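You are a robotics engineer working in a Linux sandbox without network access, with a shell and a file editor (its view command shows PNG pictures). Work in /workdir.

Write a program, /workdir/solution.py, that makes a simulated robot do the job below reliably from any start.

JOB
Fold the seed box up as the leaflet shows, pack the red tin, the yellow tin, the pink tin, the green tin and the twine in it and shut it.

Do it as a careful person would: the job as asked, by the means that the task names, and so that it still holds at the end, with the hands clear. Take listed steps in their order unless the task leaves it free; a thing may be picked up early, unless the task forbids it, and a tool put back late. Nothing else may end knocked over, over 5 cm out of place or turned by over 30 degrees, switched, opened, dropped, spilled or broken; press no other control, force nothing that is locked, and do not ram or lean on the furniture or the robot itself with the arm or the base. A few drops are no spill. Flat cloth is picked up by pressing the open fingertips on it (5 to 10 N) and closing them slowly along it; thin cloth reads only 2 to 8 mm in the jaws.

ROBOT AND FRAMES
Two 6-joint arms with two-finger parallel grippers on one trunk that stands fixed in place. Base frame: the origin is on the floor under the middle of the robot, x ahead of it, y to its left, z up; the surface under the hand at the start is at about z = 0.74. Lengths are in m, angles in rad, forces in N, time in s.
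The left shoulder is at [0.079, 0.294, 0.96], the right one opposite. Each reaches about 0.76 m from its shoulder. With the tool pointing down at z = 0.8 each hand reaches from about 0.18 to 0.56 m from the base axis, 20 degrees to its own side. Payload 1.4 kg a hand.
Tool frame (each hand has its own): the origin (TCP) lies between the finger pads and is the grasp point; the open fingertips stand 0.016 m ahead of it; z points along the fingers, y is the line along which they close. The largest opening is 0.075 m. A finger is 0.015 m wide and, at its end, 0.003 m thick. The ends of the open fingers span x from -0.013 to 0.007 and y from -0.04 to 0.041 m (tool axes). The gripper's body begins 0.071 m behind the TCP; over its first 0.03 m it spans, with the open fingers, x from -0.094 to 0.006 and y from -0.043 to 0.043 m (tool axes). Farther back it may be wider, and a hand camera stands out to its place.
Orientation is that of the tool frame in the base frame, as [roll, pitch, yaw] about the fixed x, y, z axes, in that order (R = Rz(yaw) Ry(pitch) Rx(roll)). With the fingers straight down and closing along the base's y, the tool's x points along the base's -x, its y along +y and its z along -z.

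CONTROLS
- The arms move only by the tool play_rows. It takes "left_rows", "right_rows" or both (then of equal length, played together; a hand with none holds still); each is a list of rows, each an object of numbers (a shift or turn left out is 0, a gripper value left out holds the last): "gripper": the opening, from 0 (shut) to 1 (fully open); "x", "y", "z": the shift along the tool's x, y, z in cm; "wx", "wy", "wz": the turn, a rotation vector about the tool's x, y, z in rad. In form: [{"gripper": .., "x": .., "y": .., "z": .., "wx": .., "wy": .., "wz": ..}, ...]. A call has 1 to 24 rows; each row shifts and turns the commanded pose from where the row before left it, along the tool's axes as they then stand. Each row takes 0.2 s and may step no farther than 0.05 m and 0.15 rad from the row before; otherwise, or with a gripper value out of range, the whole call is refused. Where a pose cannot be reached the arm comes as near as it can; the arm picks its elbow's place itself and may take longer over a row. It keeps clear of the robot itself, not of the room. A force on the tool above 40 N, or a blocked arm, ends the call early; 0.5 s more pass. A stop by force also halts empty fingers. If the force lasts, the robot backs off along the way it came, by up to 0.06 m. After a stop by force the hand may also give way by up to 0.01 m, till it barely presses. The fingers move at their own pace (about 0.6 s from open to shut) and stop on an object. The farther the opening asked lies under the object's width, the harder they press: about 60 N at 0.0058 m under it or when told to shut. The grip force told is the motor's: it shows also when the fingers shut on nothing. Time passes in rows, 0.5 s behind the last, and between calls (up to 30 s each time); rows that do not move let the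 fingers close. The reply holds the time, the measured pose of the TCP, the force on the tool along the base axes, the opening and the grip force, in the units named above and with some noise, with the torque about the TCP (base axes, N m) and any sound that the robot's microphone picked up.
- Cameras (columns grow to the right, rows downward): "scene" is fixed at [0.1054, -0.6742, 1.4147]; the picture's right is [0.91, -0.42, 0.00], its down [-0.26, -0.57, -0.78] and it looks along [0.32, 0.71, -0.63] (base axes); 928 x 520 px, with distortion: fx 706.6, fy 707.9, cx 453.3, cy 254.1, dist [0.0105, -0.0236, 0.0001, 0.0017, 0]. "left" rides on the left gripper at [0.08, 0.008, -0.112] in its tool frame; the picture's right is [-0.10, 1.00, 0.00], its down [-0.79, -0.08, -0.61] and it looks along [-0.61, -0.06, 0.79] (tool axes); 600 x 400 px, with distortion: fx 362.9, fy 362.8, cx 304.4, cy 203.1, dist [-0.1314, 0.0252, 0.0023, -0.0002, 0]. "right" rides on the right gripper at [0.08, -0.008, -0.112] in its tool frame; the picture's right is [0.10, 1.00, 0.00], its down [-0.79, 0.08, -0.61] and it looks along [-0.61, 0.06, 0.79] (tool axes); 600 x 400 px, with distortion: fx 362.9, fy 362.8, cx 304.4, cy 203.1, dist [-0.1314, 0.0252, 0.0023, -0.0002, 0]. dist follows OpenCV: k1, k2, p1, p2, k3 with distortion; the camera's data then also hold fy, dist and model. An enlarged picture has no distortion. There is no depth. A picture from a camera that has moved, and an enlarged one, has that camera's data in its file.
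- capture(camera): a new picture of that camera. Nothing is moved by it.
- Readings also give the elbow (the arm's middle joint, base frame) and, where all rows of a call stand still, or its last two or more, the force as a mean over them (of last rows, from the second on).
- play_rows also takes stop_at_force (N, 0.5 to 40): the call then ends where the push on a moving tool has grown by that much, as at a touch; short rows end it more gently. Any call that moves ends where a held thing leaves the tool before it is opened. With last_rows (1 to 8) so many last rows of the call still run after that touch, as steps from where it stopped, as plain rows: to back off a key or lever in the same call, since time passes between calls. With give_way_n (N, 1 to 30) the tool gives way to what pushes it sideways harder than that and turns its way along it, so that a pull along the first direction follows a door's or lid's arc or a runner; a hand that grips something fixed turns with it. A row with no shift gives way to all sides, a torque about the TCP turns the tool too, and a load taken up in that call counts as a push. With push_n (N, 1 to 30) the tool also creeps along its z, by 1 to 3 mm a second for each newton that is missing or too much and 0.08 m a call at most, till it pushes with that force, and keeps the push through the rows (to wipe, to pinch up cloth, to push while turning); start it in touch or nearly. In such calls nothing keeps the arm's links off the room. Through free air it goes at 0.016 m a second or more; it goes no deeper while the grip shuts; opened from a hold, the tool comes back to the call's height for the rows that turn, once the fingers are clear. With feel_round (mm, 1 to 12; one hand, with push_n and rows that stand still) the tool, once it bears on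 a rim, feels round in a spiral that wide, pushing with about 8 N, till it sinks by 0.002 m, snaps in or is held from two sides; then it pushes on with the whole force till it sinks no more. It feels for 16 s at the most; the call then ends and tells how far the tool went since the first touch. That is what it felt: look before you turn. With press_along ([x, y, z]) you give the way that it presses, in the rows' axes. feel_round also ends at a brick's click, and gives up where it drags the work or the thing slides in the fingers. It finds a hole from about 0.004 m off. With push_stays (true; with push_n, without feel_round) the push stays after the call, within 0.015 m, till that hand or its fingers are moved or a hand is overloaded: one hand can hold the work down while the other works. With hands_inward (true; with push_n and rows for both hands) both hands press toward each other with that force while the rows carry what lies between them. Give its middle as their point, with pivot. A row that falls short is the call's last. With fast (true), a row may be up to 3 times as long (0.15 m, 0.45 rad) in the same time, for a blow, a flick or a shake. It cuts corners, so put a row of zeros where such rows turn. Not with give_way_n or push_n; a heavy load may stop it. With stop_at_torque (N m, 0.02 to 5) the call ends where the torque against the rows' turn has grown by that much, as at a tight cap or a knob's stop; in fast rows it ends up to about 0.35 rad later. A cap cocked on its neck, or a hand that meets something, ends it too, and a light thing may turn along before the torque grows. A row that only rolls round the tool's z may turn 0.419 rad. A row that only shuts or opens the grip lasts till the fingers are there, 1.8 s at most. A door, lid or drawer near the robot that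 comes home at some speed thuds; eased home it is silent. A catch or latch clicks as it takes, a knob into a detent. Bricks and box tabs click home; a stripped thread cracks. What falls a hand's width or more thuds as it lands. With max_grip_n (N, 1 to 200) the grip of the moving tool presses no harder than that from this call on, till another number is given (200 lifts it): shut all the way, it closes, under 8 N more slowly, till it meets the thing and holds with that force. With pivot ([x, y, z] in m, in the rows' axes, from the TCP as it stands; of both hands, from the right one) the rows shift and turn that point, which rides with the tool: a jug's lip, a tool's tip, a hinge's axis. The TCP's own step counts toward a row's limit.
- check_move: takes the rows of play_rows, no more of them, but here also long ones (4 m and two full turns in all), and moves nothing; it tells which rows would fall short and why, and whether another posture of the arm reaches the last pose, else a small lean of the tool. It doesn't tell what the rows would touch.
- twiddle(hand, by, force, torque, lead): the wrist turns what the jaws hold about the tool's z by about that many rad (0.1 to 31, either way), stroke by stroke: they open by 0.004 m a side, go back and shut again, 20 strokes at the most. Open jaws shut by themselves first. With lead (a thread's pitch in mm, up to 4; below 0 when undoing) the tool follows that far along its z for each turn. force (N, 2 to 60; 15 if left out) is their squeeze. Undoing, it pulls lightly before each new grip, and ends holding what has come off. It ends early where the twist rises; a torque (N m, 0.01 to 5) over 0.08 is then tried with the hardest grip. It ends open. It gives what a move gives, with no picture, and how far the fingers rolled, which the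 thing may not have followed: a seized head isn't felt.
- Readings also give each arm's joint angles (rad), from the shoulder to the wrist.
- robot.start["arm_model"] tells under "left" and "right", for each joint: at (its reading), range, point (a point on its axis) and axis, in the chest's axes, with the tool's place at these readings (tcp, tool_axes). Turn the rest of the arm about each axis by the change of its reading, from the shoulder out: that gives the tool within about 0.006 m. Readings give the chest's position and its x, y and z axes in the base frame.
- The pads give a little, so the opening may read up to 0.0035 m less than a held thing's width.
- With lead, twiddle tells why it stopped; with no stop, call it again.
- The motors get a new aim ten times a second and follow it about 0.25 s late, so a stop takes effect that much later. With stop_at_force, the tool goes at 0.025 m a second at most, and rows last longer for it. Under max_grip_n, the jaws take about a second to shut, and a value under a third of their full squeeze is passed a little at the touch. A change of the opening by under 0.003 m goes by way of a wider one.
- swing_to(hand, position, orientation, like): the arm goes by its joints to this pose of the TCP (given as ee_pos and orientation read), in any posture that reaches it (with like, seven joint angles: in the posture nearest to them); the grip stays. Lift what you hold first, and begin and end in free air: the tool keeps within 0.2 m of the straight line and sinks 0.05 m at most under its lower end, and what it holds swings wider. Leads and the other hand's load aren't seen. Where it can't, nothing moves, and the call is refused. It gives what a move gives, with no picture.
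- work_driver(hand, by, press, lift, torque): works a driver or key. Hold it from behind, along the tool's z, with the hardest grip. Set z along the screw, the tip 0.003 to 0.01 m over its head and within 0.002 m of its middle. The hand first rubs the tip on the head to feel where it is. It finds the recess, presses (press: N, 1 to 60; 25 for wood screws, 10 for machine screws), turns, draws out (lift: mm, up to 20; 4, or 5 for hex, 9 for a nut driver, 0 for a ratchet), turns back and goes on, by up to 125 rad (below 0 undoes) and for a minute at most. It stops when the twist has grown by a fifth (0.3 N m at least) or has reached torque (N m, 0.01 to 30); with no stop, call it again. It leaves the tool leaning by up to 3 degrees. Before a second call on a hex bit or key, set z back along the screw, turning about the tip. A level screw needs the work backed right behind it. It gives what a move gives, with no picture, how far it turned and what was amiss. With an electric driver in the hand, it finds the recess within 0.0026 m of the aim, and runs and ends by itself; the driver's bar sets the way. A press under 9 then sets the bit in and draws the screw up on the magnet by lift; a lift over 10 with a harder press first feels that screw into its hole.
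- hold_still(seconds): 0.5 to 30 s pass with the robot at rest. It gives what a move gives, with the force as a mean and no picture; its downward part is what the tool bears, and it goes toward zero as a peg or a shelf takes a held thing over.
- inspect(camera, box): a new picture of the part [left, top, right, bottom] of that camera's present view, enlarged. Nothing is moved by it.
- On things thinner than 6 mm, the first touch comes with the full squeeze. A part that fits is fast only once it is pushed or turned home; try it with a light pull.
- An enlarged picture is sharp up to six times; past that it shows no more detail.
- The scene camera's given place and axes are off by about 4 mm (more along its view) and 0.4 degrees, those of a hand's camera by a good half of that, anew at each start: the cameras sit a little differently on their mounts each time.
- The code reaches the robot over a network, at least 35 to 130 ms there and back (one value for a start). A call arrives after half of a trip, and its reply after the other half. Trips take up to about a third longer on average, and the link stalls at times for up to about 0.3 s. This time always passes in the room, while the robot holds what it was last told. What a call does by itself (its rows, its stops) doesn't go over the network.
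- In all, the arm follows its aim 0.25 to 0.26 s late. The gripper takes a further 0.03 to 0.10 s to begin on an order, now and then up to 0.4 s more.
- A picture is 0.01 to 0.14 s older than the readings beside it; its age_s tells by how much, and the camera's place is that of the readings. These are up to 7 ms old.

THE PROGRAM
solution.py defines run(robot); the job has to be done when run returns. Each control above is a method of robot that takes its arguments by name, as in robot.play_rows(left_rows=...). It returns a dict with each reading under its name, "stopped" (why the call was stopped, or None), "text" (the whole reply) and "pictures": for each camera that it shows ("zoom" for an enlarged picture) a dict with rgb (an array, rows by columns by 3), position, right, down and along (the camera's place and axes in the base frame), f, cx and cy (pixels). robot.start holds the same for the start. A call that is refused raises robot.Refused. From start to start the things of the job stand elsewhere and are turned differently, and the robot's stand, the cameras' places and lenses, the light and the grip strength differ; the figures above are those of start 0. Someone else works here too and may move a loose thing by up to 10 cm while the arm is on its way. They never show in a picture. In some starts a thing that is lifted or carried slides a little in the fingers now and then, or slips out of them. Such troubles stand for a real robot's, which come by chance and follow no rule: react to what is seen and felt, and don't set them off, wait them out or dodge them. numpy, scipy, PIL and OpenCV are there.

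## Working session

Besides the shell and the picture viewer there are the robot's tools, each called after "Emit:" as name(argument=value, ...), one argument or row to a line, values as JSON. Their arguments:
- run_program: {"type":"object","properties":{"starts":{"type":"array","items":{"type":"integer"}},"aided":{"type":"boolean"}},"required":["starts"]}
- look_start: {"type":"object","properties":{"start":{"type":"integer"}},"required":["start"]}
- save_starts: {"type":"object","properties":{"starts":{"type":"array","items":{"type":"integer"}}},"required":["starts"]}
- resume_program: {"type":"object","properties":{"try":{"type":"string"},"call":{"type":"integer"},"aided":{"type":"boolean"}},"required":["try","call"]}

Start 0 reads:
time_s: 0.0
left_ee_pos: [0.3469, 0.192, 0.9533]
left_orientation: [3.138, 0.007, 3.14]
left_contact_force: [0.6, 0.2, 0.1]
left_torque: [0.03, -0.02, -0.01]
left_gripper_width: 0.075
left_finger_force: 0.0
left_joint angles: [0.319, 0.288, 0.0, 1.599, 1.248, 1.578, 0.318]
left_elbow: [0.1492, 0.2692, 1.2115]
right_ee_pos: [0.3499, -0.1812, 0.9524]
right_orientation: [3.131, -0.002, -3.14]
right_contact_force: [-1.0, -0.7, 0.3]
right_torque: [0.0, 0.01, 0.01]
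right_gripper_width: 0.0751
right_finger_force: 0.0
right_joint angles: [0.337, 0.318, 0.0, 1.564, 1.258, 1.56, 0.335]
right_elbow: [0.1557, -0.2671, 1.2134]
chest position: [0.0003, 0.0, 0.9602]
chest axes: [[1.0, 0.0, 0.0], [0.0, 1.0, 0.0], [0.0, 0.0, 1.0]]
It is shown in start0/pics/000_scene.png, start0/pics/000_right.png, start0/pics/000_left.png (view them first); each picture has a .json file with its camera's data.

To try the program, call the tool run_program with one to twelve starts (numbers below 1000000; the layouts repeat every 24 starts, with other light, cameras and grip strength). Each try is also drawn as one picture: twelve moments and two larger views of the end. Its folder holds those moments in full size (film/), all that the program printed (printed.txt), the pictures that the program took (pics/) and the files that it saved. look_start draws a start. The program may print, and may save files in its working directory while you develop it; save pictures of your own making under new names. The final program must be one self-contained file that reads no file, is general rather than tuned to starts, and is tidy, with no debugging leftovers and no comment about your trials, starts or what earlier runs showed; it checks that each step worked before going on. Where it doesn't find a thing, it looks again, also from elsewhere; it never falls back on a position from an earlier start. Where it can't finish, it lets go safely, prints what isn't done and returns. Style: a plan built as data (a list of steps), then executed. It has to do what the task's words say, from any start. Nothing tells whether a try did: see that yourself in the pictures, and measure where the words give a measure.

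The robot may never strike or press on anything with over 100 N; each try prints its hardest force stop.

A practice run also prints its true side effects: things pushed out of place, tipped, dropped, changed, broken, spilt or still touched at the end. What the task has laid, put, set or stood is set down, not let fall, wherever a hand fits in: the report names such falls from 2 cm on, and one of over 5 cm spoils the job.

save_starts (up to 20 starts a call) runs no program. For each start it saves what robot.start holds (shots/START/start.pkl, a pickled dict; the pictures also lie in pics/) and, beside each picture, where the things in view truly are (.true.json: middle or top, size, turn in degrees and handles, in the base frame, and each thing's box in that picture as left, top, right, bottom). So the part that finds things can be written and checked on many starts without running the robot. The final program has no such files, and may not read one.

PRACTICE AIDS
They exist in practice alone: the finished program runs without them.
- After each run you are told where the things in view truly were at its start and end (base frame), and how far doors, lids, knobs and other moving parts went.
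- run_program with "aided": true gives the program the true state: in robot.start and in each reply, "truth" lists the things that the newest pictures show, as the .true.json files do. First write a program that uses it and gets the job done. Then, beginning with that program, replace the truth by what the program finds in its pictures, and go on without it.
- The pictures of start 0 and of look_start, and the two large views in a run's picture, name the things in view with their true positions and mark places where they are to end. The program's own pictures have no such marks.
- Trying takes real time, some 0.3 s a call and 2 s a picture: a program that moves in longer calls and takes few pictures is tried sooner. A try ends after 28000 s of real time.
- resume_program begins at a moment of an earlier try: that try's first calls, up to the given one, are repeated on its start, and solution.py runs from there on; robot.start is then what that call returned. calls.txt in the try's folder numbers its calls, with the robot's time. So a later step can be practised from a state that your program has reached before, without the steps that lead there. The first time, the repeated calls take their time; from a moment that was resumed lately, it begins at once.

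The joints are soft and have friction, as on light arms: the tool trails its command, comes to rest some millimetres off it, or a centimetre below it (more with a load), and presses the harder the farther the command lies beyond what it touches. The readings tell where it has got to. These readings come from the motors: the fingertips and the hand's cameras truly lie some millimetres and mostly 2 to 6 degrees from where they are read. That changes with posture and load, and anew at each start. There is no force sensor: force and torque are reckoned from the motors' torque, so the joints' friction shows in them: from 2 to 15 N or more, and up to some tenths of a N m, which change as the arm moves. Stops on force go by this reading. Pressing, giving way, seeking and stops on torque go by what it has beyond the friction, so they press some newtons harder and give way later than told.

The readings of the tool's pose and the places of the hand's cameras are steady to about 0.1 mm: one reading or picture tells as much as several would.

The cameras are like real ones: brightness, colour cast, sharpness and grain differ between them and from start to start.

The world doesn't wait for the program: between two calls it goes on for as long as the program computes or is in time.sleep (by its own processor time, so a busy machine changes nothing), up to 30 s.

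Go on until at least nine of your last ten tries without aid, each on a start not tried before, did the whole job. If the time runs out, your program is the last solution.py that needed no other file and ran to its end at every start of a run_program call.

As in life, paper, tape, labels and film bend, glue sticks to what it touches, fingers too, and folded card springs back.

```bash
cd /workdir; ls -laR . | head -50; cat start0/pics/*.json; nproc; free -g; python3 -c "import cv2, scipy, numpy; print(cv2.__version__, scipy.__version__, numpy.__version__)"
```

```text
.:
total 16
drwxr-xr-x  4 agent agent 4096 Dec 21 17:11 .
drwxr-xr-x 22 root  root  4096 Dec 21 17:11 ..
drwxr-xr-x  2 agent agent 4096 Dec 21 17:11 pics
drwxr-xr-x  3 agent agent 4096 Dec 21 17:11 start0

./pics:
total 8
drwxr-xr-x 2 agent agent 4096 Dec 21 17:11 .
drwxr-xr-x 4 agent agent 4096 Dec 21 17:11 ..

./start0:
total 12
drwxr-xr-x 3 agent agent 4096 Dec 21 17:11 .
drwxr-xr-x 4 agent agent 4096 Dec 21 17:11 ..
drwxr-xr-x 2 agent agent 4096 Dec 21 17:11 pics

./start0/pics:
total 1240
drwxr-xr-x 2 agent agent   4096 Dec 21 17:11 .
drwxr-xr-x 3 agent agent   4096 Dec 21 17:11 ..
-rw-r--r-- 1 agent agent    277 Jan  1  1970 000_left.json
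-rw-r--r-- 1 agent agent 295195 Jan  1  1970 000_left.png
-rw-r--r-- 1 agent agent    276 Jan  1  1970 000_right.json
-rw-r--r-- 1 agent agent 311894 Jan  1  1970 000_right.png
-rw-r--r-- 1 agent agent    277 Jan  1  1970 000_scene.json
-rw-r--r-- 1 agent agent 632082 Jan  1  1970 000_scene.png
{"position": [0.2673, 0.2005, 1.0647], "right": [0.0984, 0.9952, 0.0043], "down": [0.782, -0.0801, 0.6181], "along": [0.6155, -0.0574, -0.7861], "f": 362.9, "cx": 304.4, "cy": 203.1, "fy": 362.8, "dist": [-0.1314, 0.0252, 0.0023, -0.0002, 0], "model": "radial", "age_s": 0.026}{"position": [0.2712, -0.19, 1.0635], "right": [-0.1006, 0.9948, 0.0092], "down": [0.7879, 0.0741, 0.6114], "along": [0.6076, 0.0688, -0.7913], "f": 362.9, "cx": 304.4, "cy": 203.1, "fy": 362.8, "dist": [-0.1314, 0.0252, 0.0023, -0.0002, 0], "model": "radial", "age_s": 0.043}{"position": [0.1054, -0.6742, 1.4147], "right": [0.9088, -0.4173, 0.0], "down": [-0.2619, -0.5704, -0.7785], "along": [0.3248, 0.7075, -0.6276], "f": 706.6, "cx": 453.3, "cy": 254.1, "fy": 707.9, "dist": [0.0105, -0.0236, 0.0001, 0.0017, 0], "model": "radial", "age_s": 0.066}2
               total        used        free      shared  buff/cache   available
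Mem:               3           0           3           0           0           3
Swap:              0           0           0
4.12.0 1.16.1 2.3.5
```

View /workdir/start0/pics/000_scene.png

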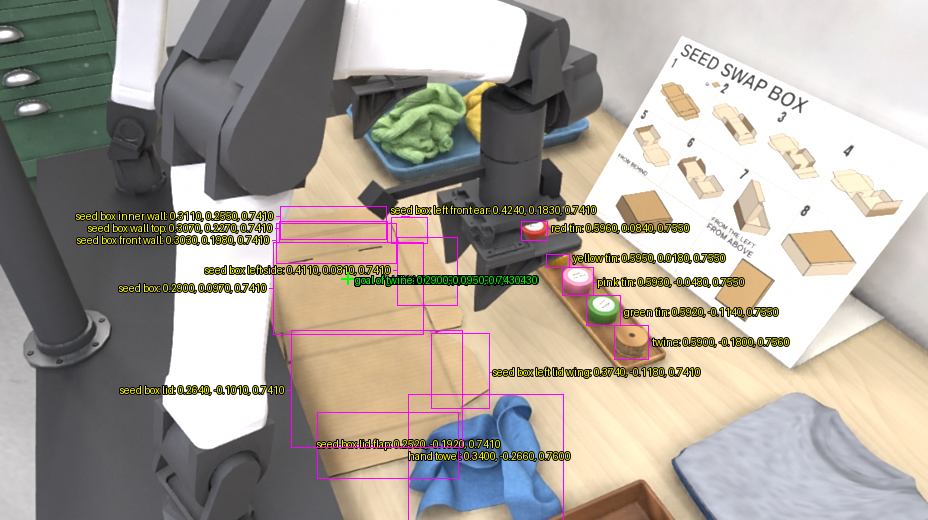

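View /workdir/start0/pics/000_right.png

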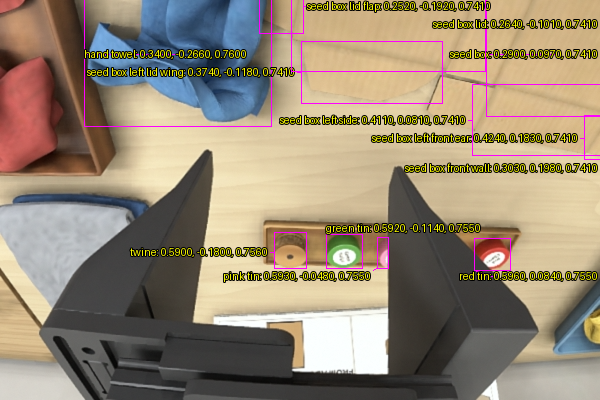

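View /workdir/start0/pics/000_left.png

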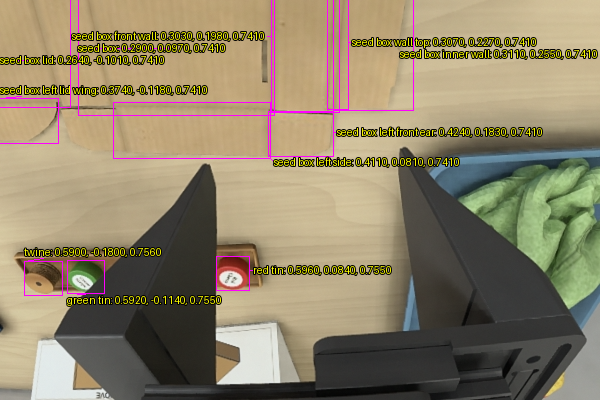

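Emit:
save_starts(
  starts=[0,1,2,3,4,5,6,7,8,9,10,11],
)

```text
shots/0: start.pkl, pics/000_scene.true.json, pics/000_right.true.json, pics/000_left.true.json
shots/1: start.pkl, pics/000_scene.true.json, pics/000_right.true.json, pics/000_left.true.json
shots/2: start.pkl, pics/000_scene.true.json, pics/000_right.true.json, pics/000_left.true.json
shots/3: start.pkl, pics/000_scene.true.json, pics/000_right.true.json, pics/000_left.true.json
shots/4: start.pkl, pics/000_scene.true.json, pics/000_right.true.json, pics/000_left.true.json
shots/5: start.pkl, pics/000_scene.true.json, pics/000_right.true.json, pics/000_left.true.json
shots/6: start.pkl, pics/000_scene.true.json, pics/000_right.true.json, pics/000_left.true.json
shots/7: start.pkl, pics/000_scene.true.json, pics/000_right.true.json, pics/000_left.true.json
shots/8: start.pkl, pics/000_scene.true.json, pics/000_right.true.json, pics/000_left.true.json
shots/9: start.pkl, pics/000_scene.true.json, pics/000_right.true.json, pics/000_left.true.json
shots/10: start.pkl, pics/000_scene.true.json, pics/000_right.true.json, pics/000_left.true.json
shots/11: start.pkl, pics/000_scene.true.json, pics/000_right.true.json, pics/000_left.true.json
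```

```bash
cd /workdir; cat > solution.py <<'E'
import numpy as np, pickle
from PIL import Image
def run(robot):
    print(robot.start.keys())
    print(robot.start.get('text'))
    print(robot.start.get('arm_model'))
    print(robot.start.get('truth'))
    for i,b in enumerate([[590,30,928,370],[640,50,790,150],[740,110,900,230],[610,100,740,230],[680,150,880,330],[250,190,520,500]]):
        r=robot.inspect(camera='scene',box=b)
        print(r['text'])
        print({k:(v.shape if hasattr(v,'shape') else v) for k,v in r['pictures']['zoom'].items()})
E
```

```text
(no output)
```

Emit:
run_program(
  starts=[0],
  aided=true,
)

```text
start 0: the program ran to its end; ended at 1 s after 6 calls; force stops 0; side effects: none; picture: runs/002_start0/film.png
truly, at the start (base frame, m): seed box middle [0.29, 0.097, 0.741], turned 173.0 degrees; red tin middle [0.596, 0.084, 0.755], turned -31.0 degrees; seed box inside top [0.29, 0.095, 0.743], turned 173.0 degrees; yellow tin middle [0.595, 0.018, 0.755], turned -14.0 degrees; pink tin middle [0.593, -0.048, 0.755], turned 3.0 degrees; green tin middle [0.592, -0.114, 0.755], turned 20.0 degrees; twine middle [0.59, -0.18, 0.756], turned -91.0 degrees; hand towel middle [0.34, -0.266, 0.76]; seed box front wall middle [0.303, 0.198, 0.741], turned to -0.0 degrees (shut 90.0, open 0.0); seed box wall top middle [0.307, 0.227, 0.741], turned to 0.0 degrees (shut 90.0, open 0.0); seed box left lid wing middle [0.374, -0.118, 0.741], turned to 0.0 degrees (shut 90.0, open 0.0); seed box inner wall middle [0.311, 0.255, 0.741], turned to 0.0 degrees (shut 90.0, open 0.0); seed box left front ear middle [0.424, 0.183, 0.741], turned to -0.0 degrees (shut 90.0, open 0.0); seed box lid flap middle [0.252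, -0.192, 0.741], turned to 0.0 degrees (shut 90.0, open 0.0); seed box lid middle [0.264, -0.101, 0.741], turned to -0.0 degrees (shut 90.0, open 0.0); seed box left side middle [0.411, 0.081, 0.741], turned to -0.0 degrees (shut 90.0, open 0.0)
truly, at the end (base frame, m): seed box middle [0.29, 0.097, 0.741], turned 173.0 degrees; red tin middle [0.596, 0.084, 0.755], turned -31.0 degrees; seed box inside top [0.29, 0.095, 0.743], turned 173.0 degrees; yellow tin middle [0.595, 0.018, 0.755], turned -14.0 degrees; pink tin middle [0.593, -0.048, 0.755], turned 3.0 degrees; green tin middle [0.592, -0.114, 0.755], turned 20.0 degrees; twine middle [0.59, -0.18, 0.756], turned -91.0 degrees; hand towel middle [0.34, -0.266, 0.76]; seed box front wall middle [0.303, 0.198, 0.741], turned to -0.0 degrees (shut 90.0, open 0.0); seed box wall top middle [0.307, 0.227, 0.741], turned to 0.0 degrees (shut 90.0, open 0.0); seed box left lid wing middle [0.374, -0.118, 0.741], turned to 0.0 degrees (shut 90.0, open 0.0); seed box inner wall middle [0.311, 0.255, 0.741], turned to 0.0 degrees (shut 90.0, open 0.0); seed box left front ear middle [0.424, 0.183, 0.741], turned to -0.0 degrees (shut 90.0, open 0.0); seed box lid flap middle [0.252, -0.192, 0.741], turned to 0.0 degrees (shut 90.0, open 0.0); seed box lid middle [0.264, -0.101, 0.741], turned to -0.0 degrees (shut 90.0, open 0.0); seed box left side middle [0.411, 0.081, 0.741], turned to -0.0 degrees (shut 90.0, open 0.0)
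truly, parts that move: seed box front wall turns from 90 (shut) to 0 (open) degrees: -0 at the start, -0 to -0 on the way, -0 at the end; seed box wall top turns from 90 (shut) to 0 (open) degrees: 0 at the start, 0 to 0 on the way, 0 at the end; seed box left lid wing turns from 90 (shut) to 0 (open) degrees: 0 at the start, 0 to 0 on the way, 0 at the end; seed box inner wall turns from 90 (shut) to 0 (open) degrees: 0 at the start, 0 to 0 on the way, 0 at the end; seed box left front ear turns from 90 (shut) to 0 (open) degrees: -0 at the start, -0 to -0 on the way, -0 at the end; seed box lid flap turns from 90 (shut) to 0 (open) degrees: 0 at the start, 0 to 0 on the way, 0 at the end; seed box lid turns from 90 (shut) to 0 (open) degrees: -0 at the start, -0 to -0 on the way, -0 at the end; seed box left side turns from 90 (shut) to 0 (open) degrees: -0 at the start, -0 to -0 on the way, -0 at the end
07, 0.227, 0.741], 'moves': 'turns', 'axis': [0.99, -0.13, 0.0], 'pivot': [0.307, 0.224, 0.741], 'now': 0.0, 'shut_open': [90.0, 0.0]}, {'name': 'seed box left lid wing', 'centre': [0.374, -0.118, 0.741], 'handles': [[0.388, -0.132, 0.741]], 'moves': 'turns', 'axis': [-0.13, -0.99, 0.0], 'pivot': [0.356, -0.113, 0.741], 'now': 0.0, 'shut_open': [90.0, 0.0]}, {'name': 'seed box inner wall', 'centre': [0.311, 0.255, 0.741], 'handles': [[0.313, 0.272, 0.741]], 'moves': 'turns', 'axis': [0.99, -0.13, 0.0], 'pivot': [0.307, 0.23, 0.741], 'now': 0.0, 'shut_open': [90.0, 0.0]}, {'name': 'seed box left front ear', 'centre': [0.424, 0.183, 0.741], 'handles': [[0.417, 0.207, 0.741]], 'moves': 'turns', 'axis': [0.99, -0.13, 0.0], 'pivot': [0.421, 0.154, 0.741], 'now': -0.0, 'shut_open': [90.0, 0.0]}, {'name': 'seed box lid flap', 'centre': [0.252, -0.192, 0.741], 'handles': [[0.251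, -0.206, 0.741]], 'moves': 'turns', 'axis': [-0.99, 0.13, 0.0], 'pivot': [0.255, -0.171, 0.741], 'now': 0.0, 'shut_open': [90.0, 0.0]}, {'name': 'seed box lid', 'centre': [0.264, -0.101, 0.741], 'moves': 'turns', 'axis': [-0.99, 0.13, 0.0], 'pivot': [0.274, -0.03, 0.741], 'now': -0.0, 'shut_open': [90.0, 0.0]}, {'name': 'seed box left side', 'centre': [0.411, 0.081, 0.741], 'moves': 'turns', 'axis': [-0.13, -0.99, 0.0], 'pivot': [0.386, 0.085, 0.741], 'now': -0.0, 'shut_open': [90.0, 0.0]}]
1.53 times; it has an f, cx and cy of its own
{'position': (3,), 'right': (3,), 'down': (3,), 'along': (3,), 'f': 1080.4, 'cx': 195.8, 'cy': 341.7, 'age_s': 0.09, 'rgb': (518, 928, 3)}
5.20 times; it has an f, cx and cy of its own
{'position': (3,), 'right': (3,), 'down': (3,), 'along': (3,), 'f': 3673.2, 'cx': -891.9, 'cy': 1056.9, 'age_s': 0.067, 'rgb': (518, 928, 3)}
4.34 times; it has an f, cx and cy of its own
{'position': (3,), 'right': (3,), 'down': (3,), 'along': (3,), 'f': 3064.4, 'cx': -1121.0, 'cy': 622.5, 'age_s': 0.11, 'rgb': (518, 928, 3)}
4.00 times; it has an f, cx and cy of its own
{'position': (3,), 'right': (3,), 'down': (3,), 'along': (3,), 'f': 2828.1, 'cx': -420.9, 'cy': 614.5, 'age_s': 0.077, 'rgb': (518, 928, 3)}
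2.89 times; it has an f, cx and cy of its own
{'position': (3,), 'right': (3,), 'down': (3,), 'along': (3,), 'f': 2042.9, 'cx': -456.4, 'cy': 299.7, 'age_s': 0.054, 'rgb': (518, 928, 3)}
1.68 times; it has an f, cx and cy of its own
{'position': (3,), 'right': (3,), 'down': (3,), 'along': (3,), 'f': 1184.2, 'cx': 578.6, 'cy': 107.1, 'age_s': 0.088, 'rgb': (518, 928, 3)}
```

```bash
cd /workdir; ls -R runs; head -c 6000 runs/002_start0/printed.txt; cat runs/002_start0/calls.txt; cat shots/0/pics/000_scene.true.json
```

```text
runs:
002_start0

runs/002_start0:
calls.txt
film
film.png
pics
printed.txt
solution.py

runs/002_start0/film:
00_0s.png
01_0s.png
02_0s.png
03_0s.png
04_0s.png
05_0s.png
06_1s.png
07_1s.png
08_1s.png
09_1s.png
10_1s.png
11_1s.png

runs/002_start0/pics:
000_left.json
000_left.png
000_right.json
000_right.png
000_scene.json
000_scene.png
001_zoom.json
001_zoom.png
002_zoom.json
002_zoom.png
003_zoom.json
003_zoom.png
004_zoom.json
004_zoom.png
005_zoom.json
005_zoom.png
006_zoom.json
006_zoom.png
dict_keys(['stopped', 'text', 'time_s', 'left_ee_pos', 'left_orientation', 'left_contact_force', 'left_torque', 'left_gripper_width', 'left_finger_force', 'left_joint angles', 'left_elbow', 'right_ee_pos', 'right_orientation', 'right_contact_force', 'right_torque', 'right_gripper_width', 'right_finger_force', 'right_joint angles', 'right_elbow', 'chest position', 'chest axes', 'truth', 'pictures', 'arm_model'])
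time_s: 0.0
left_ee_pos: [0.3469, 0.192, 0.9533]
left_orientation: [3.138, 0.007, 3.14]
left_contact_force: [0.6, 0.2, 0.1]
left_torque: [0.03, -0.02, -0.01]
left_gripper_width: 0.075
left_finger_force: 0.0
left_joint angles: [0.319, 0.288, 0.0, 1.599, 1.248, 1.578, 0.318]
left_elbow: [0.1492, 0.2692, 1.2115]
right_ee_pos: [0.3499, -0.1812, 0.9524]
right_orientation: [3.131, -0.002, -3.14]
right_contact_force: [-1.0, -0.7, 0.3]
right_torque: [0.0, 0.01, 0.01]
right_gripper_width: 0.0751
right_finger_force: 0.0
right_joint angles: [0.337, 0.318, 0.0, 1.564, 1.258, 1.56, 0.335]
right_elbow: [0.1557, -0.2671, 1.2134]
chest position: [0.0003, 0.0, 0.9602]
chest axes: [[1.0, 0.0, 0.0], [0.0, 1.0, 0.0], [0.0, 0.0, 1.0]]
{'left': {'at': [0.31922, 0.28815, 0.0, 1.5989, 1.24843, 1.57725, 0.31765], 'range': [[-2.58309, 3.01942], [-1.53589, 2.05949], [0.0, 0.0], [0.03491, 3.05433], [-1.53589, 1.53589], [0.03491, 3.10669], [-2.05949, 2.05949]], 'point': [[0.06, 0.3, -0.0409], [0.079, 0.2937, 0.0], [0.079, 0.2937, 0.0], [0.1502, 0.2701, 0.2531], [0.389, 0.1912, 0.2339], [0.427, 0.1787, 0.1602], [0.3897, 0.1912, 0.1246]], 'axis': [[0.0, 0.0, -1.0], [0.3139, 0.9495, 0.0], [0.0, 0.0, 0.0], [0.3139, 0.9495, 0.0], [0.3139, 0.9495, 0.0], [0.9495, -0.3138, 0.0061], [-0.0078, -0.0043, 1.0]], 'slides': [False, False, False, False, False, False, False], 'tcp': [0.3468, 0.1919, -0.0067], 'tool_axes': [[-1.0, 0.0016, -0.0078], [0.0016, 1.0, 0.0043], [0.0078, 0.0043, -1.0]]}, 'right': {'at': [0.33755, 0.31817, 0.0, 1.56451, 1.25803, 1.56085, 0.33493], 'range': [[-2.58309, 3.01942], [-1.53589, 2.05949], [0.0, 0.0], [0.03491, 3.05433], [-1.53589, 1.53589], [0.03491, 3.10669], [-2.05949, 2.05949]], 'point': [[0.06, -0.3, -0.0409], [0.0789, -0.2934, 0.0], [0.0789, -0.2934, 0.0], [0.1568, -0.266, 0.2508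], [0.3942, -0.1827, 0.2327], [0.4315, -0.1696, 0.1587], [0.3942, -0.1824, 0.1234]], 'axis': [[0.0, 0.0, 1.0], [-0.3311, 0.9436, 0.0], [0.0, 0.0, 0.0], [-0.3311, 0.9436, 0.0], [-0.3311, 0.9436, 0.0], [-0.9436, -0.3311, -0.001], [-0.0024, 0.0097, -1.0]], 'slides': [False, False, False, False, False, False, False], 'tcp': [0.3499, -0.1812, -0.0075], 'tool_axes': [[-1.0, -0.0026, 0.0024], [-0.0025, 1.0, 0.0097], [-0.0024, 0.0097, -1.0]]}}
[{'name': 'seed box', 'centre': [0.29, 0.097, 0.741], 'size': [0.193, 0.153, 0.003], 'yaw': 173.0, 'tilt': 0, 'foot_top_z': [0.74, 0.743]}, {'name': 'red tin', 'centre': [0.596, 0.084, 0.755], 'size': [0.043, 0.043, 0.02], 'yaw': -31.0, 'tilt': 0, 'foot_top_z': [0.745, 0.765]}, {'name': 'seed box inside', 'top': [0.29, 0.095, 0.743], 'size': [0.166, 0.116], 'yaw': 173.0}, {'name': 'yellow tin', 'centre': [0.595, 0.018, 0.755], 'size': [0.043, 0.043, 0.02], 'yaw': -14.0, 'tilt': 0, 'foot_top_z': [0.745, 0.765]}, {'name': 'pink tin', 'centre': [0.593, -0.048, 0.755], 'size': [0.043, 0.043, 0.02], 'yaw': 3.0, 'tilt': 0, 'foot_top_z': [0.745, 0.765]}, {'name': 'green tin', 'centre': [0.592, -0.114, 0.755], 'size': [0.043, 0.043, 0.02], 'yaw': 20.0, 'tilt': 0, 'foot_top_z': [0.745, 0.765]}, {'name': 'twine', 'centre': [0.59, -0.18, 0.756], 'size': [0.04, 0.04, 0.022], 'yaw': -91.0, 'tilt': 0, 'foot_top_z': [0.745, 0.767]}, {'name': 'hand towel', 'centre': [0.34, -0.266, 0.76], 'corners': [[0.241, -0.297, 0.749], [0.368, -0.364, 0.747], [0.421, -0.216, 0.741], [0.298, -0.21, 0.756]], 'top_z': 0.815}, {'name': 'seed box front wall', 'centre': [0.303, 0.198, 0.741], 'moves': 'turns', 'axis': [0.99, -0.13, 0.0], 'pivot': [0.3, 0.173, 0.741], 'now': -0.0, 'shut_open': [90.0, 0.0]}, {'name': 'seed box wall top', 'centre': [0.307, 0.227, 0.741], 'moves':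 'turns', 'axis': [0.99, -0.13, 0.0], 'pivot': [0.307, 0.224, 0.741], 'now': 0.0, 'shut_open': [90.0, 0.0]}, {'name': 'seed box left lid wing', 'centre': [0.374, -0.118, 0.741], 'handles': [[0.388, -0.132, 0.741]], 'moves': 'turns', 'axis': [-0.13, -0.99, 0.0], 'pivot': [0.356, -0.113, 0.741], 'now': 0.0, 'shut_open': [90.0, 0.0]}, {'name': 'seed box inner wall', 'centre': [0.311, 0.255, 0.741], 'handles': [[0.313, 0.272, 0.741]], 'moves': 'turns', 'axis': [0.99, -0.13, 0.0], 'pivot': [0.307, 0.23, 0.741], 'now': 0.0, 'shut_open': [90.0, 0.0]}, {'name': 'seed box left front ear', 'centre': [0.424, 0.183, 0.741], 'handles': [[0.417, 0.207, 0.741]], 'moves': 'turns', 'axis': [0.99, -0.13, 0.0], 'pivot': [0.421, 0.154, 0.741], 'now': -0.0, 'shut_open': [90.0, 0.0]}, {'name': 'seed box lid flap', 'centre': [0.252, -0.192, 0.741], 'handles': [[0.251, -0.206, 0.741]], 'moves': 'turns', 'axis': [-0.99, 0.13, 0.0], 'pivot': [0.255, -0.171, 0.741], 'now': 0.0, 'shut_open': [90.0, 0.0]}, {'name': 'seed box lid', 'centre': [0.264, -0.101, 0.741], 'moves': 'turns', 'axis': [-0.99, 0.13, 0.0], 'pivot': [0.274, -0.03, 0.741], 'now': -0.0, 'shut_open': [90.0, 0.0]}, {'name': 'seed box left side', 'centre': [0.411, 0.081, 0.741], 'moves': 'turns', 'axis': [-0.13, -0.99, 0.0], 'pivot': [0.386, 0.085, 0.741], 'now': -0.0, 'shut_open': [90.0, 0.0]}]
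1.53 times; it has an f, cx and cy of its own
{'position': (3,), 'right': (3,), 'down': (3,), 'along': (3,), 'f': 1080.4, 'cx': 195.8, 'cy': 341.7, 'age_s': 0.09, 'rgb': (518, 928, 3)}
5.20 times; it has an f, cx and cy of its own
{'position': (3,), 'right': (3,), 'down': (3,), 'along': (3,), 'f': 3673.2, 'cx': -891.9, 'cy': 1056.9, 'age_s': 0.067, 'rgb': (518, 928, 3)}
4.34 times; it has an f, cx and cy of its own
{'position': (3,), 'right': (3,), 'down': (3,), 'along': (3,), 'f': 3064.4, 'cx': -1121.0, 'cy': 622.5, 'age_s': 0.11, 'rgb': (518, 928, 3)}
4.00 times; it has an f, cx and cy of its own
{'position': (3,), 1 0.1 s inspect
2 0.2 s inspect
3 0.3 s inspect
4 0.4 s inspect
5 0.5 s inspect
6 0.6 s inspect
{"time_s": 0.0, "things": [{"name": "seed box", "centre": [0.29, 0.097, 0.741], "size": [0.193, 0.153, 0.003], "yaw": 173.0, "tilt": 0, "foot_top_z": [0.74, 0.743], "box": [273, 242, 423, 334]}, {"name": "red tin", "centre": [0.596, 0.084, 0.755], "size": [0.043, 0.043, 0.02], "yaw": -31.0, "tilt": 0, "foot_top_z": [0.745, 0.765], "box": [521, 221, 547, 240]}, {"name": "seed box inside", "top": [0.29, 0.095, 0.743], "size": [0.166, 0.116], "yaw": 173.0}, {"name": "yellow tin", "centre": [0.595, 0.018, 0.755], "size": [0.043, 0.043, 0.02], "yaw": -14.0, "tilt": 0, "foot_top_z": [0.745, 0.765], "box": [546, 254, 569, 267]}, {"name": "pink tin", "centre": [0.593, -0.048, 0.755], "size": [0.043, 0.043, 0.02], "yaw": 3.0, "tilt": 0, "foot_top_z": [0.745, 0.765], "box": [562, 267, 593, 295]}, {"name": "green tin", "centre": [0.592, -0.114, 0.755], "size": [0.043, 0.043, 0.02], "yaw": 20.0, "tilt": 0, "foot_top_z": [0.745, 0.765], "box": [586, 295, 620, 325]}, {"name": "twine", "centre": [0.59, -0.18, 0.756], "size": [0.04, 0.04, 0.022], "yaw": -91.0, "tilt": 0, "foot_top_z":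 [0.745, 0.767], "box": [614, 325, 648, 359]}, {"name": "hand towel", "centre": [0.34, -0.266, 0.76], "corners": [[0.241, -0.297, 0.749], [0.368, -0.364, 0.747], [0.421, -0.216, 0.741], [0.298, -0.21, 0.756]], "top_z": 0.815, "box": [408, 394, 563, 523]}, {"name": "seed box front wall", "centre": [0.303, 0.198, 0.741], "moves": "turns", "axis": [0.99, -0.13, 0.0], "pivot": [0.3, 0.173, 0.741], "now": -0.0, "shut_open": [90.0, 0.0], "box": [276, 223, 396, 263]}, {"name": "seed box wall top", "centre": [0.307, 0.227, 0.741], "moves": "turns", "axis": [0.99, -0.13, 0.0], "pivot": [0.307, 0.224, 0.741], "now": 0.0, "shut_open": [90.0, 0.0], "box": [279, 221, 387, 242]}, {"name": "seed box left lid wing", "centre": [0.374, -0.118, 0.741], "handles": [[0.388, -0.132, 0.741]], "moves": "turns", "axis": [-0.13, -0.99, 0.0], "pivot": [0.356, -0.113, 0.741], "now": 0.0, "shut_open": [90.0, 0.0], "box": [431, 333, 489, 408]}, {"name": "seed box inner wall", "centre": [0.311, 0.255, 0.741], "handles": [[0.313, 0.272, 0.741]], "moves": "turns", "axis": [0.99, -0.13, 0.0], "pivot": [0.307, 0.23, 0.741], "now": 0.0, "shut_open": [90.0, 0.0], "box": [280, 206, 386, 239]}, {"name": "seed box left front ear", "centre": [0.424, 0.183, 0.741], "handles": [[0.417, 0.207, 0.741]], "moves": "turns", "axis": [0.99, -0.13, 0.0], "pivot": [0.421, 0.154, 0.741], "now": -0.0, "shut_open": [90.0, 0.0], "box": [391, 217, 427, 243]}, {"name": "seed box lid flap", "centre": [0.252, -0.192, 0.741], "handles": [[0.251, -0.206, 0.741]], "moves": "turns", "axis": [-0.99, 0.13, 0.0], "pivot": [0.255, -0.171, 0.741], "now": 0.0, "shut_open": [90.0, 0.0], "box": [317, 412, 458, 478]}, {"name": "seed box lid", "centre": [0.264, -0.101, 0.741], "moves": "turns", "axis": [-0.99, 0.13, 0.0], "pivot": [0.274, -0.03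, 0.741], "now": -0.0, "shut_open": [90.0, 0.0], "box": [291, 330, 462, 447]}, {"name": "seed box left side", "centre": [0.411, 0.081, 0.741], "moves": "turns", "axis": [-0.13, -0.99, 0.0], "pivot": [0.386, 0.085, 0.741], "now": -0.0, "shut_open": [90.0, 0.0], "box": [397, 237, 457, 305]}]}
```

View /workdir/runs/002_start0/pics/001_zoom.png

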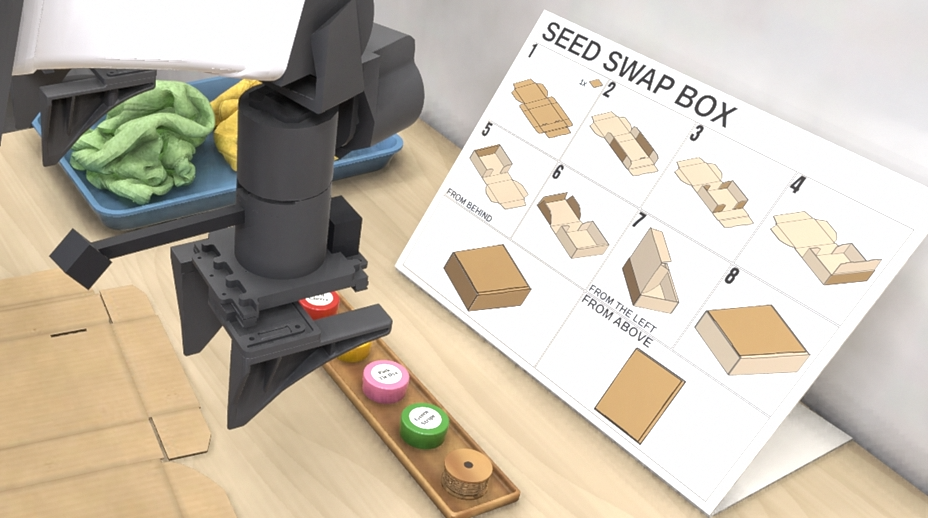

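View /workdir/runs/002_start0/pics/002_zoom.png

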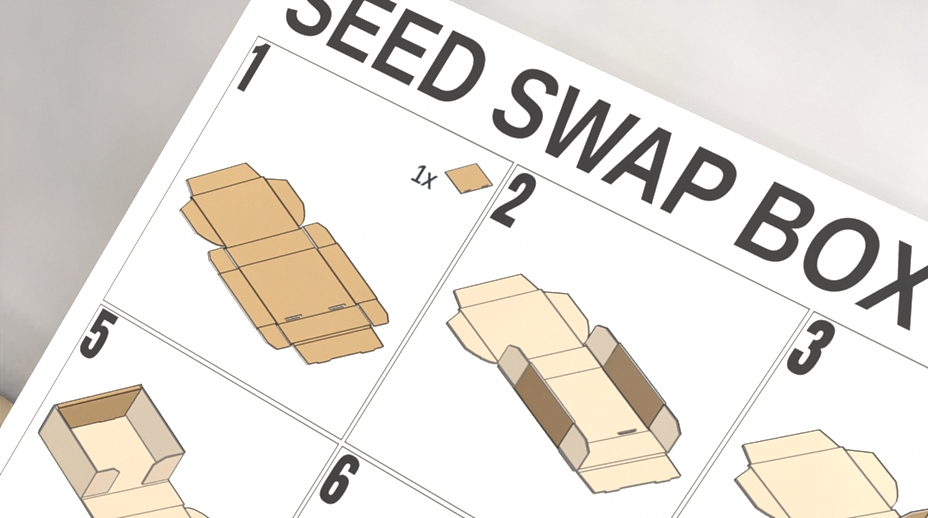

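View /workdir/runs/002_start0/pics/003_zoom.png

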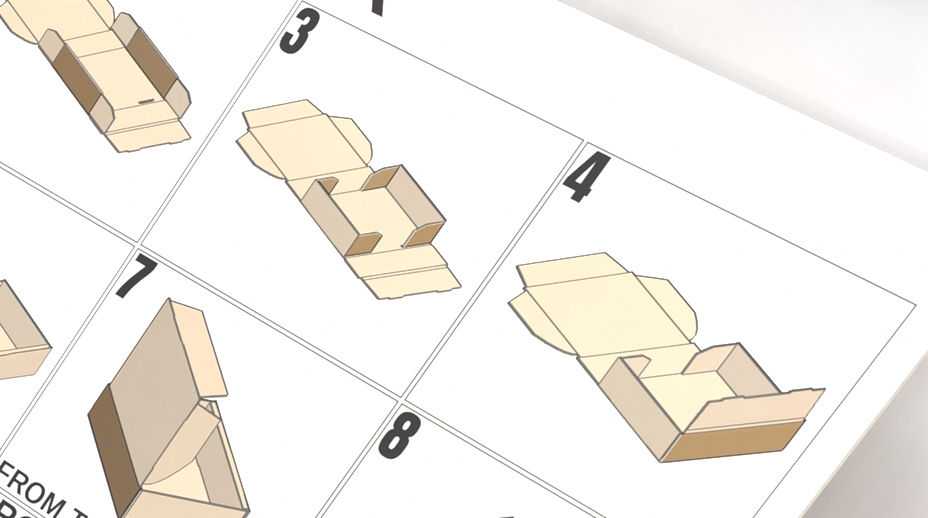

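View /workdir/runs/002_start0/pics/004_zoom.png

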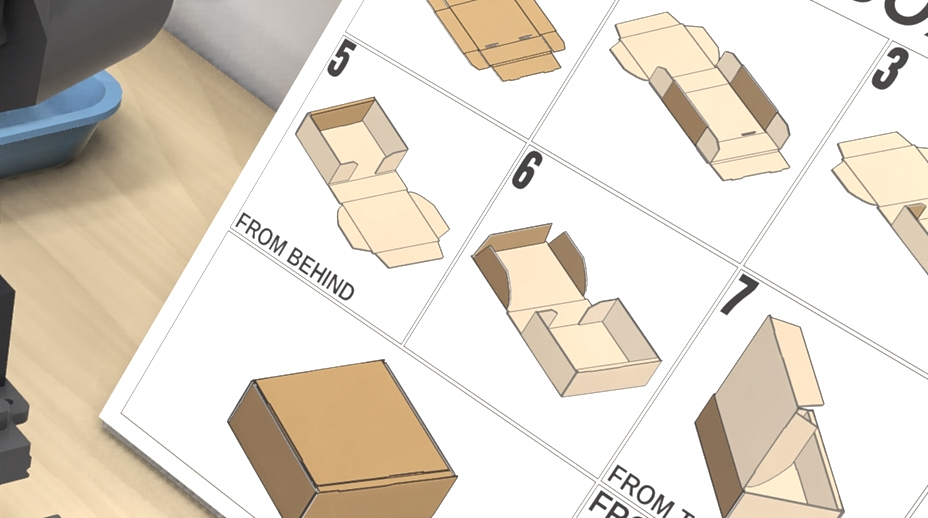

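View /workdir/runs/002_start0/pics/005_zoom.png

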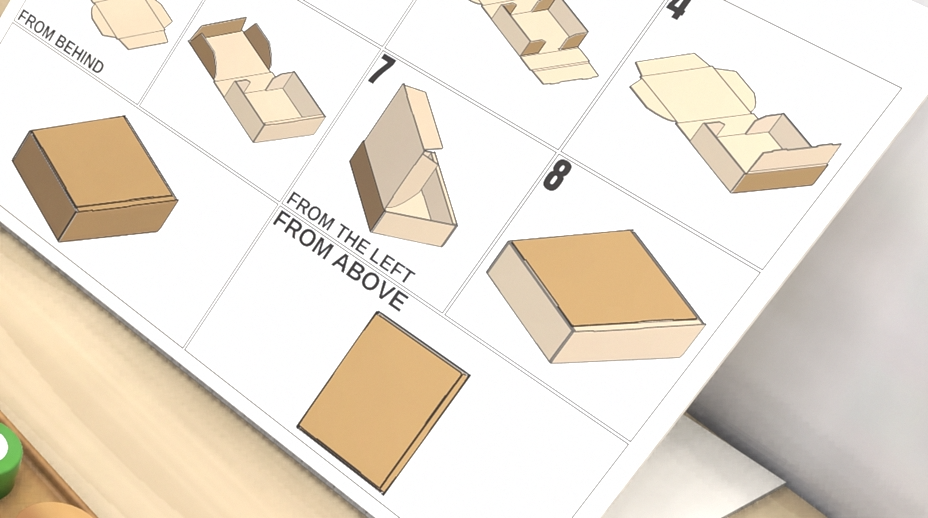

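View /workdir/runs/002_start0/film.png

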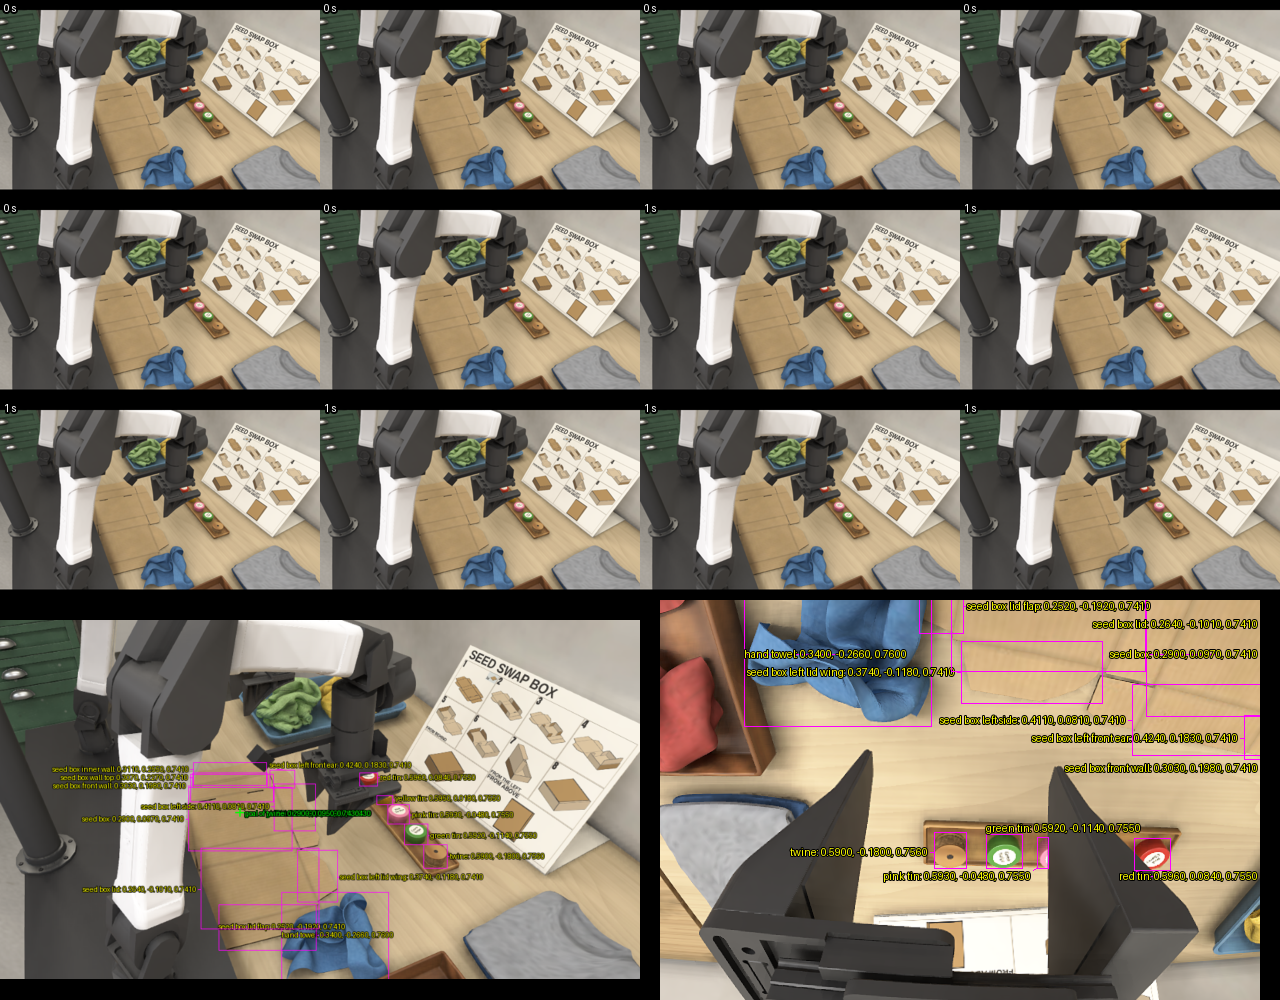

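```bash
cd /workdir; cat > /tmp/m.py <<'E'
from PIL import Image
import json,pickle
im=Image.new('RGB',(464*4,260*3))
for i in range(12):
    a=Image.open(f'shots/{i}/pics/000_scene.png').resize((464,260),Image.LANCZOS)
    im.paste(a,(464*(i%4),260*(i//4)))
    T={}
    for c in ['scene','left','right']:
        for t in json.load(open(f'shots/{i}/pics/000_{c}.true.json'))['things']: T[t['name']]=t
    s=pickle.load(open(f'shots/{i}/start.pkl','rb'))
    print(i,s['left_ee_pos'],s['right_ee_pos'],s['chest position'],s['pictures']['scene']['position'])
    for k in T:
        if k.startswith('seed box ') : continue
        print('   ',k,T[k].get('centre'),T[k].get('size'),T[k].get('yaw'))
    print('    ',[k[9:] for k in T if k.startswith('seed box ')])
im.save('/tmp/all.png')
E
python3 /tmp/m.py
```

```text
0 [0.3469, 0.192, 0.9533] [0.3499, -0.1812, 0.9524] [0.0003, 0.0, 0.9602] [ 0.1054 -0.6742  1.4147]
    seed box [0.29, 0.097, 0.741] [0.193, 0.153, 0.003] 173.0
    red tin [0.596, 0.084, 0.755] [0.043, 0.043, 0.02] -31.0
    yellow tin [0.595, 0.018, 0.755] [0.043, 0.043, 0.02] -14.0
    pink tin [0.593, -0.048, 0.755] [0.043, 0.043, 0.02] 3.0
    green tin [0.592, -0.114, 0.755] [0.043, 0.043, 0.02] 20.0
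    twine [0.59, -0.18, 0.756] [0.04, 0.04, 0.022] -91.0
    hand towel [0.34, -0.266, 0.76] None None
     ['inside', 'front wall', 'wall top', 'left lid wing', 'inner wall', 'left front ear', 'lid flap', 'lid', 'left side']
1 [0.3144, 0.2376, 0.9525] [0.3035, -0.3917, 0.9509] [0.0001, 0.0001, 0.96] [-0.1959 -0.5757  1.862 ]
    seed box [0.329, 0.241, 0.741] [0.193, 0.153, 0.003] 154.0
    red tin [0.625, 0.259, 0.755] [0.043, 0.043, 0.02] -33.0
    yellow tin [0.622, 0.194, 0.755] [0.043, 0.043, 0.02] -16.0
    pink tin [0.619, 0.128, 0.755] [0.043, 0.043, 0.02] 1.0
    green tin [0.615, 0.062, 0.755] [0.043, 0.043, 0.02] 18.0
    twine [0.612, -0.004, 0.756] [0.04, 0.04, 0.022] -93.0
    red sock [0.397, -0.365, 0.765] None None
    dark wooden tray [0.328, -0.365, 0.76] [0.2, 0.28, 0.04] -90.0
     ['inside', 'back wall', 'right side', 'front wall', 'left side', 'wall top', 'right front ear']
2 [0.3177, 0.0987, 0.9536] [0.3377, -0.2025, 0.9525] [-0.0001, -0.0002, 0.96] [ 0.293  -0.6408  1.5434]
    seed box [0.314, 0.003, 0.741] [0.193, 0.153, 0.003] 151.0
    red tin [0.561, -0.179, 0.755] [0.043, 0.043, 0.02] 127.0
    yellow tin [0.587, -0.118, 0.755] [0.043, 0.043, 0.02] 144.0
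    pink tin [0.613, -0.057, 0.755] [0.043, 0.043, 0.02] 161.0
    green tin [0.638, 0.004, 0.755] [0.043, 0.043, 0.02] 178.0
    twine [0.664, 0.065, 0.756] [0.04, 0.04, 0.022] 67.0
     ['inside', 'left lid wing', 'front wall', 'wall top', 'left back ear', 'right front ear', 'inner wall', 'right side', 'lid', 'back wall']
3 [0.3181, 0.1051, 0.953] [0.3093, -0.1234, 0.953] [0.0003, 0.0002, 0.9598] [-0.0096 -0.6795  1.365 ]
    seed box [0.305, -0.009, 0.742] [0.193, 0.153, 0.003] 180.0
    red tin [0.553, -0.126, 0.755] [0.043, 0.043, 0.02] 143.0
    yellow tin [0.561, -0.061, 0.755] [0.043, 0.043, 0.02] 160.0
    pink tin [0.569, 0.005, 0.755] [0.043, 0.043, 0.02] 177.0
    green tin [0.577, 0.07, 0.755] [0.043, 0.043, 0.02] -166.0
    twine [0.585, 0.136, 0.756] [0.04, 0.04, 0.022] 83.0
     ['inside', 'back wall', 'wall top', 'front wall', 'inner wall', 'lid', 'left front ear', 'left back ear', 'right back ear', 'left lid wing']
4 [0.331, 0.2822, 1.0185] [0.3053, -0.3846, 0.9492] [0.0, 0.0001, 0.9598] [0.2773 0.8229 1.3762]
    seed box [0.357, 0.262, 0.741] [0.193, 0.153, 0.003] -179.0
    red tin [0.573, 0.266, 0.755] [0.043, 0.043, 0.02] -26.0
    yellow tin [0.578, 0.2, 0.755] [0.043, 0.043, 0.02] -9.0
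    pink tin [0.583, 0.134, 0.755] [0.043, 0.043, 0.02] 8.0
    green tin [0.588, 0.068, 0.755] [0.043, 0.043, 0.02] 25.0
    twine [0.593, 0.003, 0.756] [0.04, 0.04, 0.022] -86.0
    red sock [0.397, -0.365, 0.765] None None
    dark wooden tray [0.328, -0.365, 0.76] [0.2, 0.28, 0.04] -90.0
    hand towel [0.34, -0.166, 0.76] None None
     ['inside', 'front wall', 'right side', 'wall top', 'back wall', 'right front ear']
5 [0.3531, 0.1754, 0.9527] [0.2683, -0.4529, 0.9891] [0.0001, -0.0, 0.9599] [ 0.1735 -0.1139  1.7516]
    seed box [0.358, 0.067, 0.741] [0.193, 0.153, 0.003] 172.0
    red tin [0.574, -0.141, 0.755] [0.043, 0.043, 0.02] 143.0
    yellow tin [0.582, -0.076, 0.755] [0.043, 0.043, 0.02] 160.0
    pink tin [0.59, -0.01, 0.755] [0.043, 0.043, 0.02] 177.0
    green tin [0.598, 0.055, 0.755] [0.043, 0.043, 0.02] -166.0
    twine [0.606, 0.121, 0.756] [0.04, 0.04, 0.022] 83.0
    red sock [0.314, -0.519, 0.767] None None
    dark wooden tray [0.378, -0.515, 0.76] [0.2, 0.28, 0.04] -90.0
     ['inside', 'front wall', 'wall top', 'inner wall', 'right front ear', 'left front ear', 'right side', 'left side']
6 [0.2918, 0.1629, 1.0072] [0.315, -0.1075, 0.9526] [-0.0001, 0.0001, 0.9599] [0.0692 0.7493 1.3852]
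    seed box [0.344, 0.137, 0.741] [0.193, 0.153, 0.003] 157.0
    red tin [0.546, -0.117, 0.755] [0.043, 0.043, 0.02] 145.0
    yellow tin [0.552, -0.052, 0.755] [0.043, 0.043, 0.02] 162.0
    pink tin [0.557, 0.014, 0.755] [0.043, 0.043, 0.02] 179.0
    green tin [0.563, 0.08, 0.755] [0.043, 0.043, 0.02] -164.0
    twine [0.569, 0.146, 0.756] [0.04, 0.04, 0.022] 85.0
    hand towel [0.34, -0.267, 0.76] None None
     ['inside', 'left lid wing', 'lid', 'lid flap', 'left back ear', 'back wall', 'right side', 'right lid wing', 'front wall']
7 [0.3095, 0.1218, 0.9527] [0.3597, -0.1643, 0.9527] [0.0, -0.0, 0.96] [-0.013  -1.2053  1.9633]
    seed box [0.295, 0.017, 0.741] [0.193, 0.153, 0.003] 156.0
    red tin [0.604, -0.138, 0.755] [0.043, 0.043, 0.02] 153.0
    yellow tin [0.601, -0.072, 0.755] [0.043, 0.043, 0.02] 170.0
    pink tin [0.598, -0.006, 0.755] [0.043, 0.043, 0.02] -173.0
    green tin [0.595, 0.06, 0.755] [0.043, 0.043, 0.02] -156.0
    twine [0.592, 0.125, 0.756] [0.04, 0.04, 0.022] 93.0
     ['inside', 'front wall', 'wall top', 'left back ear', 'inner wall', 'left lid wing', 'back wall', 'left side', 'lid', 'left front ear']
8 [0.3391, 0.2059, 0.9533] [0.2698, -0.4538, 1.0104] [-0.0001, 0.0, 0.96] [ 0.0534 -0.4787  1.6658]
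    seed box [0.339, 0.122, 0.741] [0.193, 0.153, 0.003] -162.0
    red tin [0.652, 0.096, 0.755] [0.043, 0.043, 0.02] -32.0
    yellow tin [0.649, 0.03, 0.755] [0.043, 0.043, 0.02] -15.0
    pink tin [0.647, -0.036, 0.755] [0.043, 0.043, 0.02] 2.0
    green tin [0.644, -0.102, 0.755] [0.043, 0.043, 0.02] 19.0
    twine [0.642, -0.168, 0.756] [0.04, 0.04, 0.022] -92.0
    red sock [0.314, -0.519, 0.767] None None
     ['inside', 'front wall', 'wall top', 'inner wall', 'left front ear', 'left side', 'right front ear', 'right side', 'back wall']
9 [0.3116, 0.2453, 0.9525] [0.3064, -0.3836, 0.9495] [0.0, -0.0002, 0.9599] [0.1046 0.6731 1.5413]
    seed box [0.298, 0.263, 0.741] [0.193, 0.153, 0.003] 177.0
    red tin [0.621, 0.008, 0.755] [0.043, 0.043, 0.02] 147.0
    yellow tin [0.625, 0.074, 0.755] [0.043, 0.043, 0.02] 164.0
    pink tin [0.629, 0.14, 0.755] [0.043, 0.043, 0.02] -179.0
    green tin [0.633, 0.205, 0.755] [0.043, 0.043, 0.02] -162.0
    twine [0.637, 0.271, 0.756] [0.04, 0.04, 0.022] 87.0
    red sock [0.397, -0.365, 0.765] None None
    dark wooden tray [0.328, -0.365, 0.76] [0.2, 0.28, 0.04] -90.0
     ['inside', 'back wall', 'left side', 'front wall', 'left back ear', 'right side', 'wall top']
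10 [0.3491, 0.1897, 0.9537] [0.3065, -0.132, 0.9532] [0.0, -0.0, 0.9601] [0.3917 0.7612 1.3778]
    seed box [0.392, 0.126, 0.741] [0.193, 0.153, 0.003] 161.0
    red tin [0.635, 0.097, 0.755] [0.043, 0.043, 0.02] -31.0
    yellow tin [0.634, 0.031, 0.755] [0.043, 0.043, 0.02] -14.0
    pink tin [0.633, -0.035, 0.755] [0.043, 0.043, 0.02] 3.0
    green tin [0.633, -0.101, 0.755] [0.043, 0.043, 0.02] 20.0
    twine [0.632, -0.167, 0.756] [0.04, 0.04, 0.022] -91.0
    hand towel [0.39, -0.267, 0.76] None None
     ['inside', 'lid flap', 'right side', 'lid', 'right front ear', 'front wall', 'wall top', 'inner wall', 'left lid wing']
11 [0.3062, 0.1297, 0.9969] [0.3523, -0.1754, 0.9524] [-0.0, 0.0002, 0.96] [0.1202 0.6552 1.4562]
    seed box [0.331, 0.062, 0.741] [0.193, 0.153, 0.003] 150.0
    red tin [0.638, 0.037, 0.755] [0.043, 0.043, 0.02] -47.0
    yellow tin [0.619, -0.026, 0.755] [0.043, 0.043, 0.02] -30.0
    pink tin [0.6, -0.089, 0.755] [0.043, 0.043, 0.02] -13.0
    green tin [0.581, -0.152, 0.755] [0.043, 0.043, 0.02] 4.0
    twine [0.561, -0.215, 0.756] [0.04, 0.04, 0.022] -107.0
    hand towel [0.34, -0.367, 0.76] None None
     ['inside', 'left lid wing', 'left back ear', 'lid', 'front wall', 'right side', 'back wall', 'right front ear', 'lid flap']
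```

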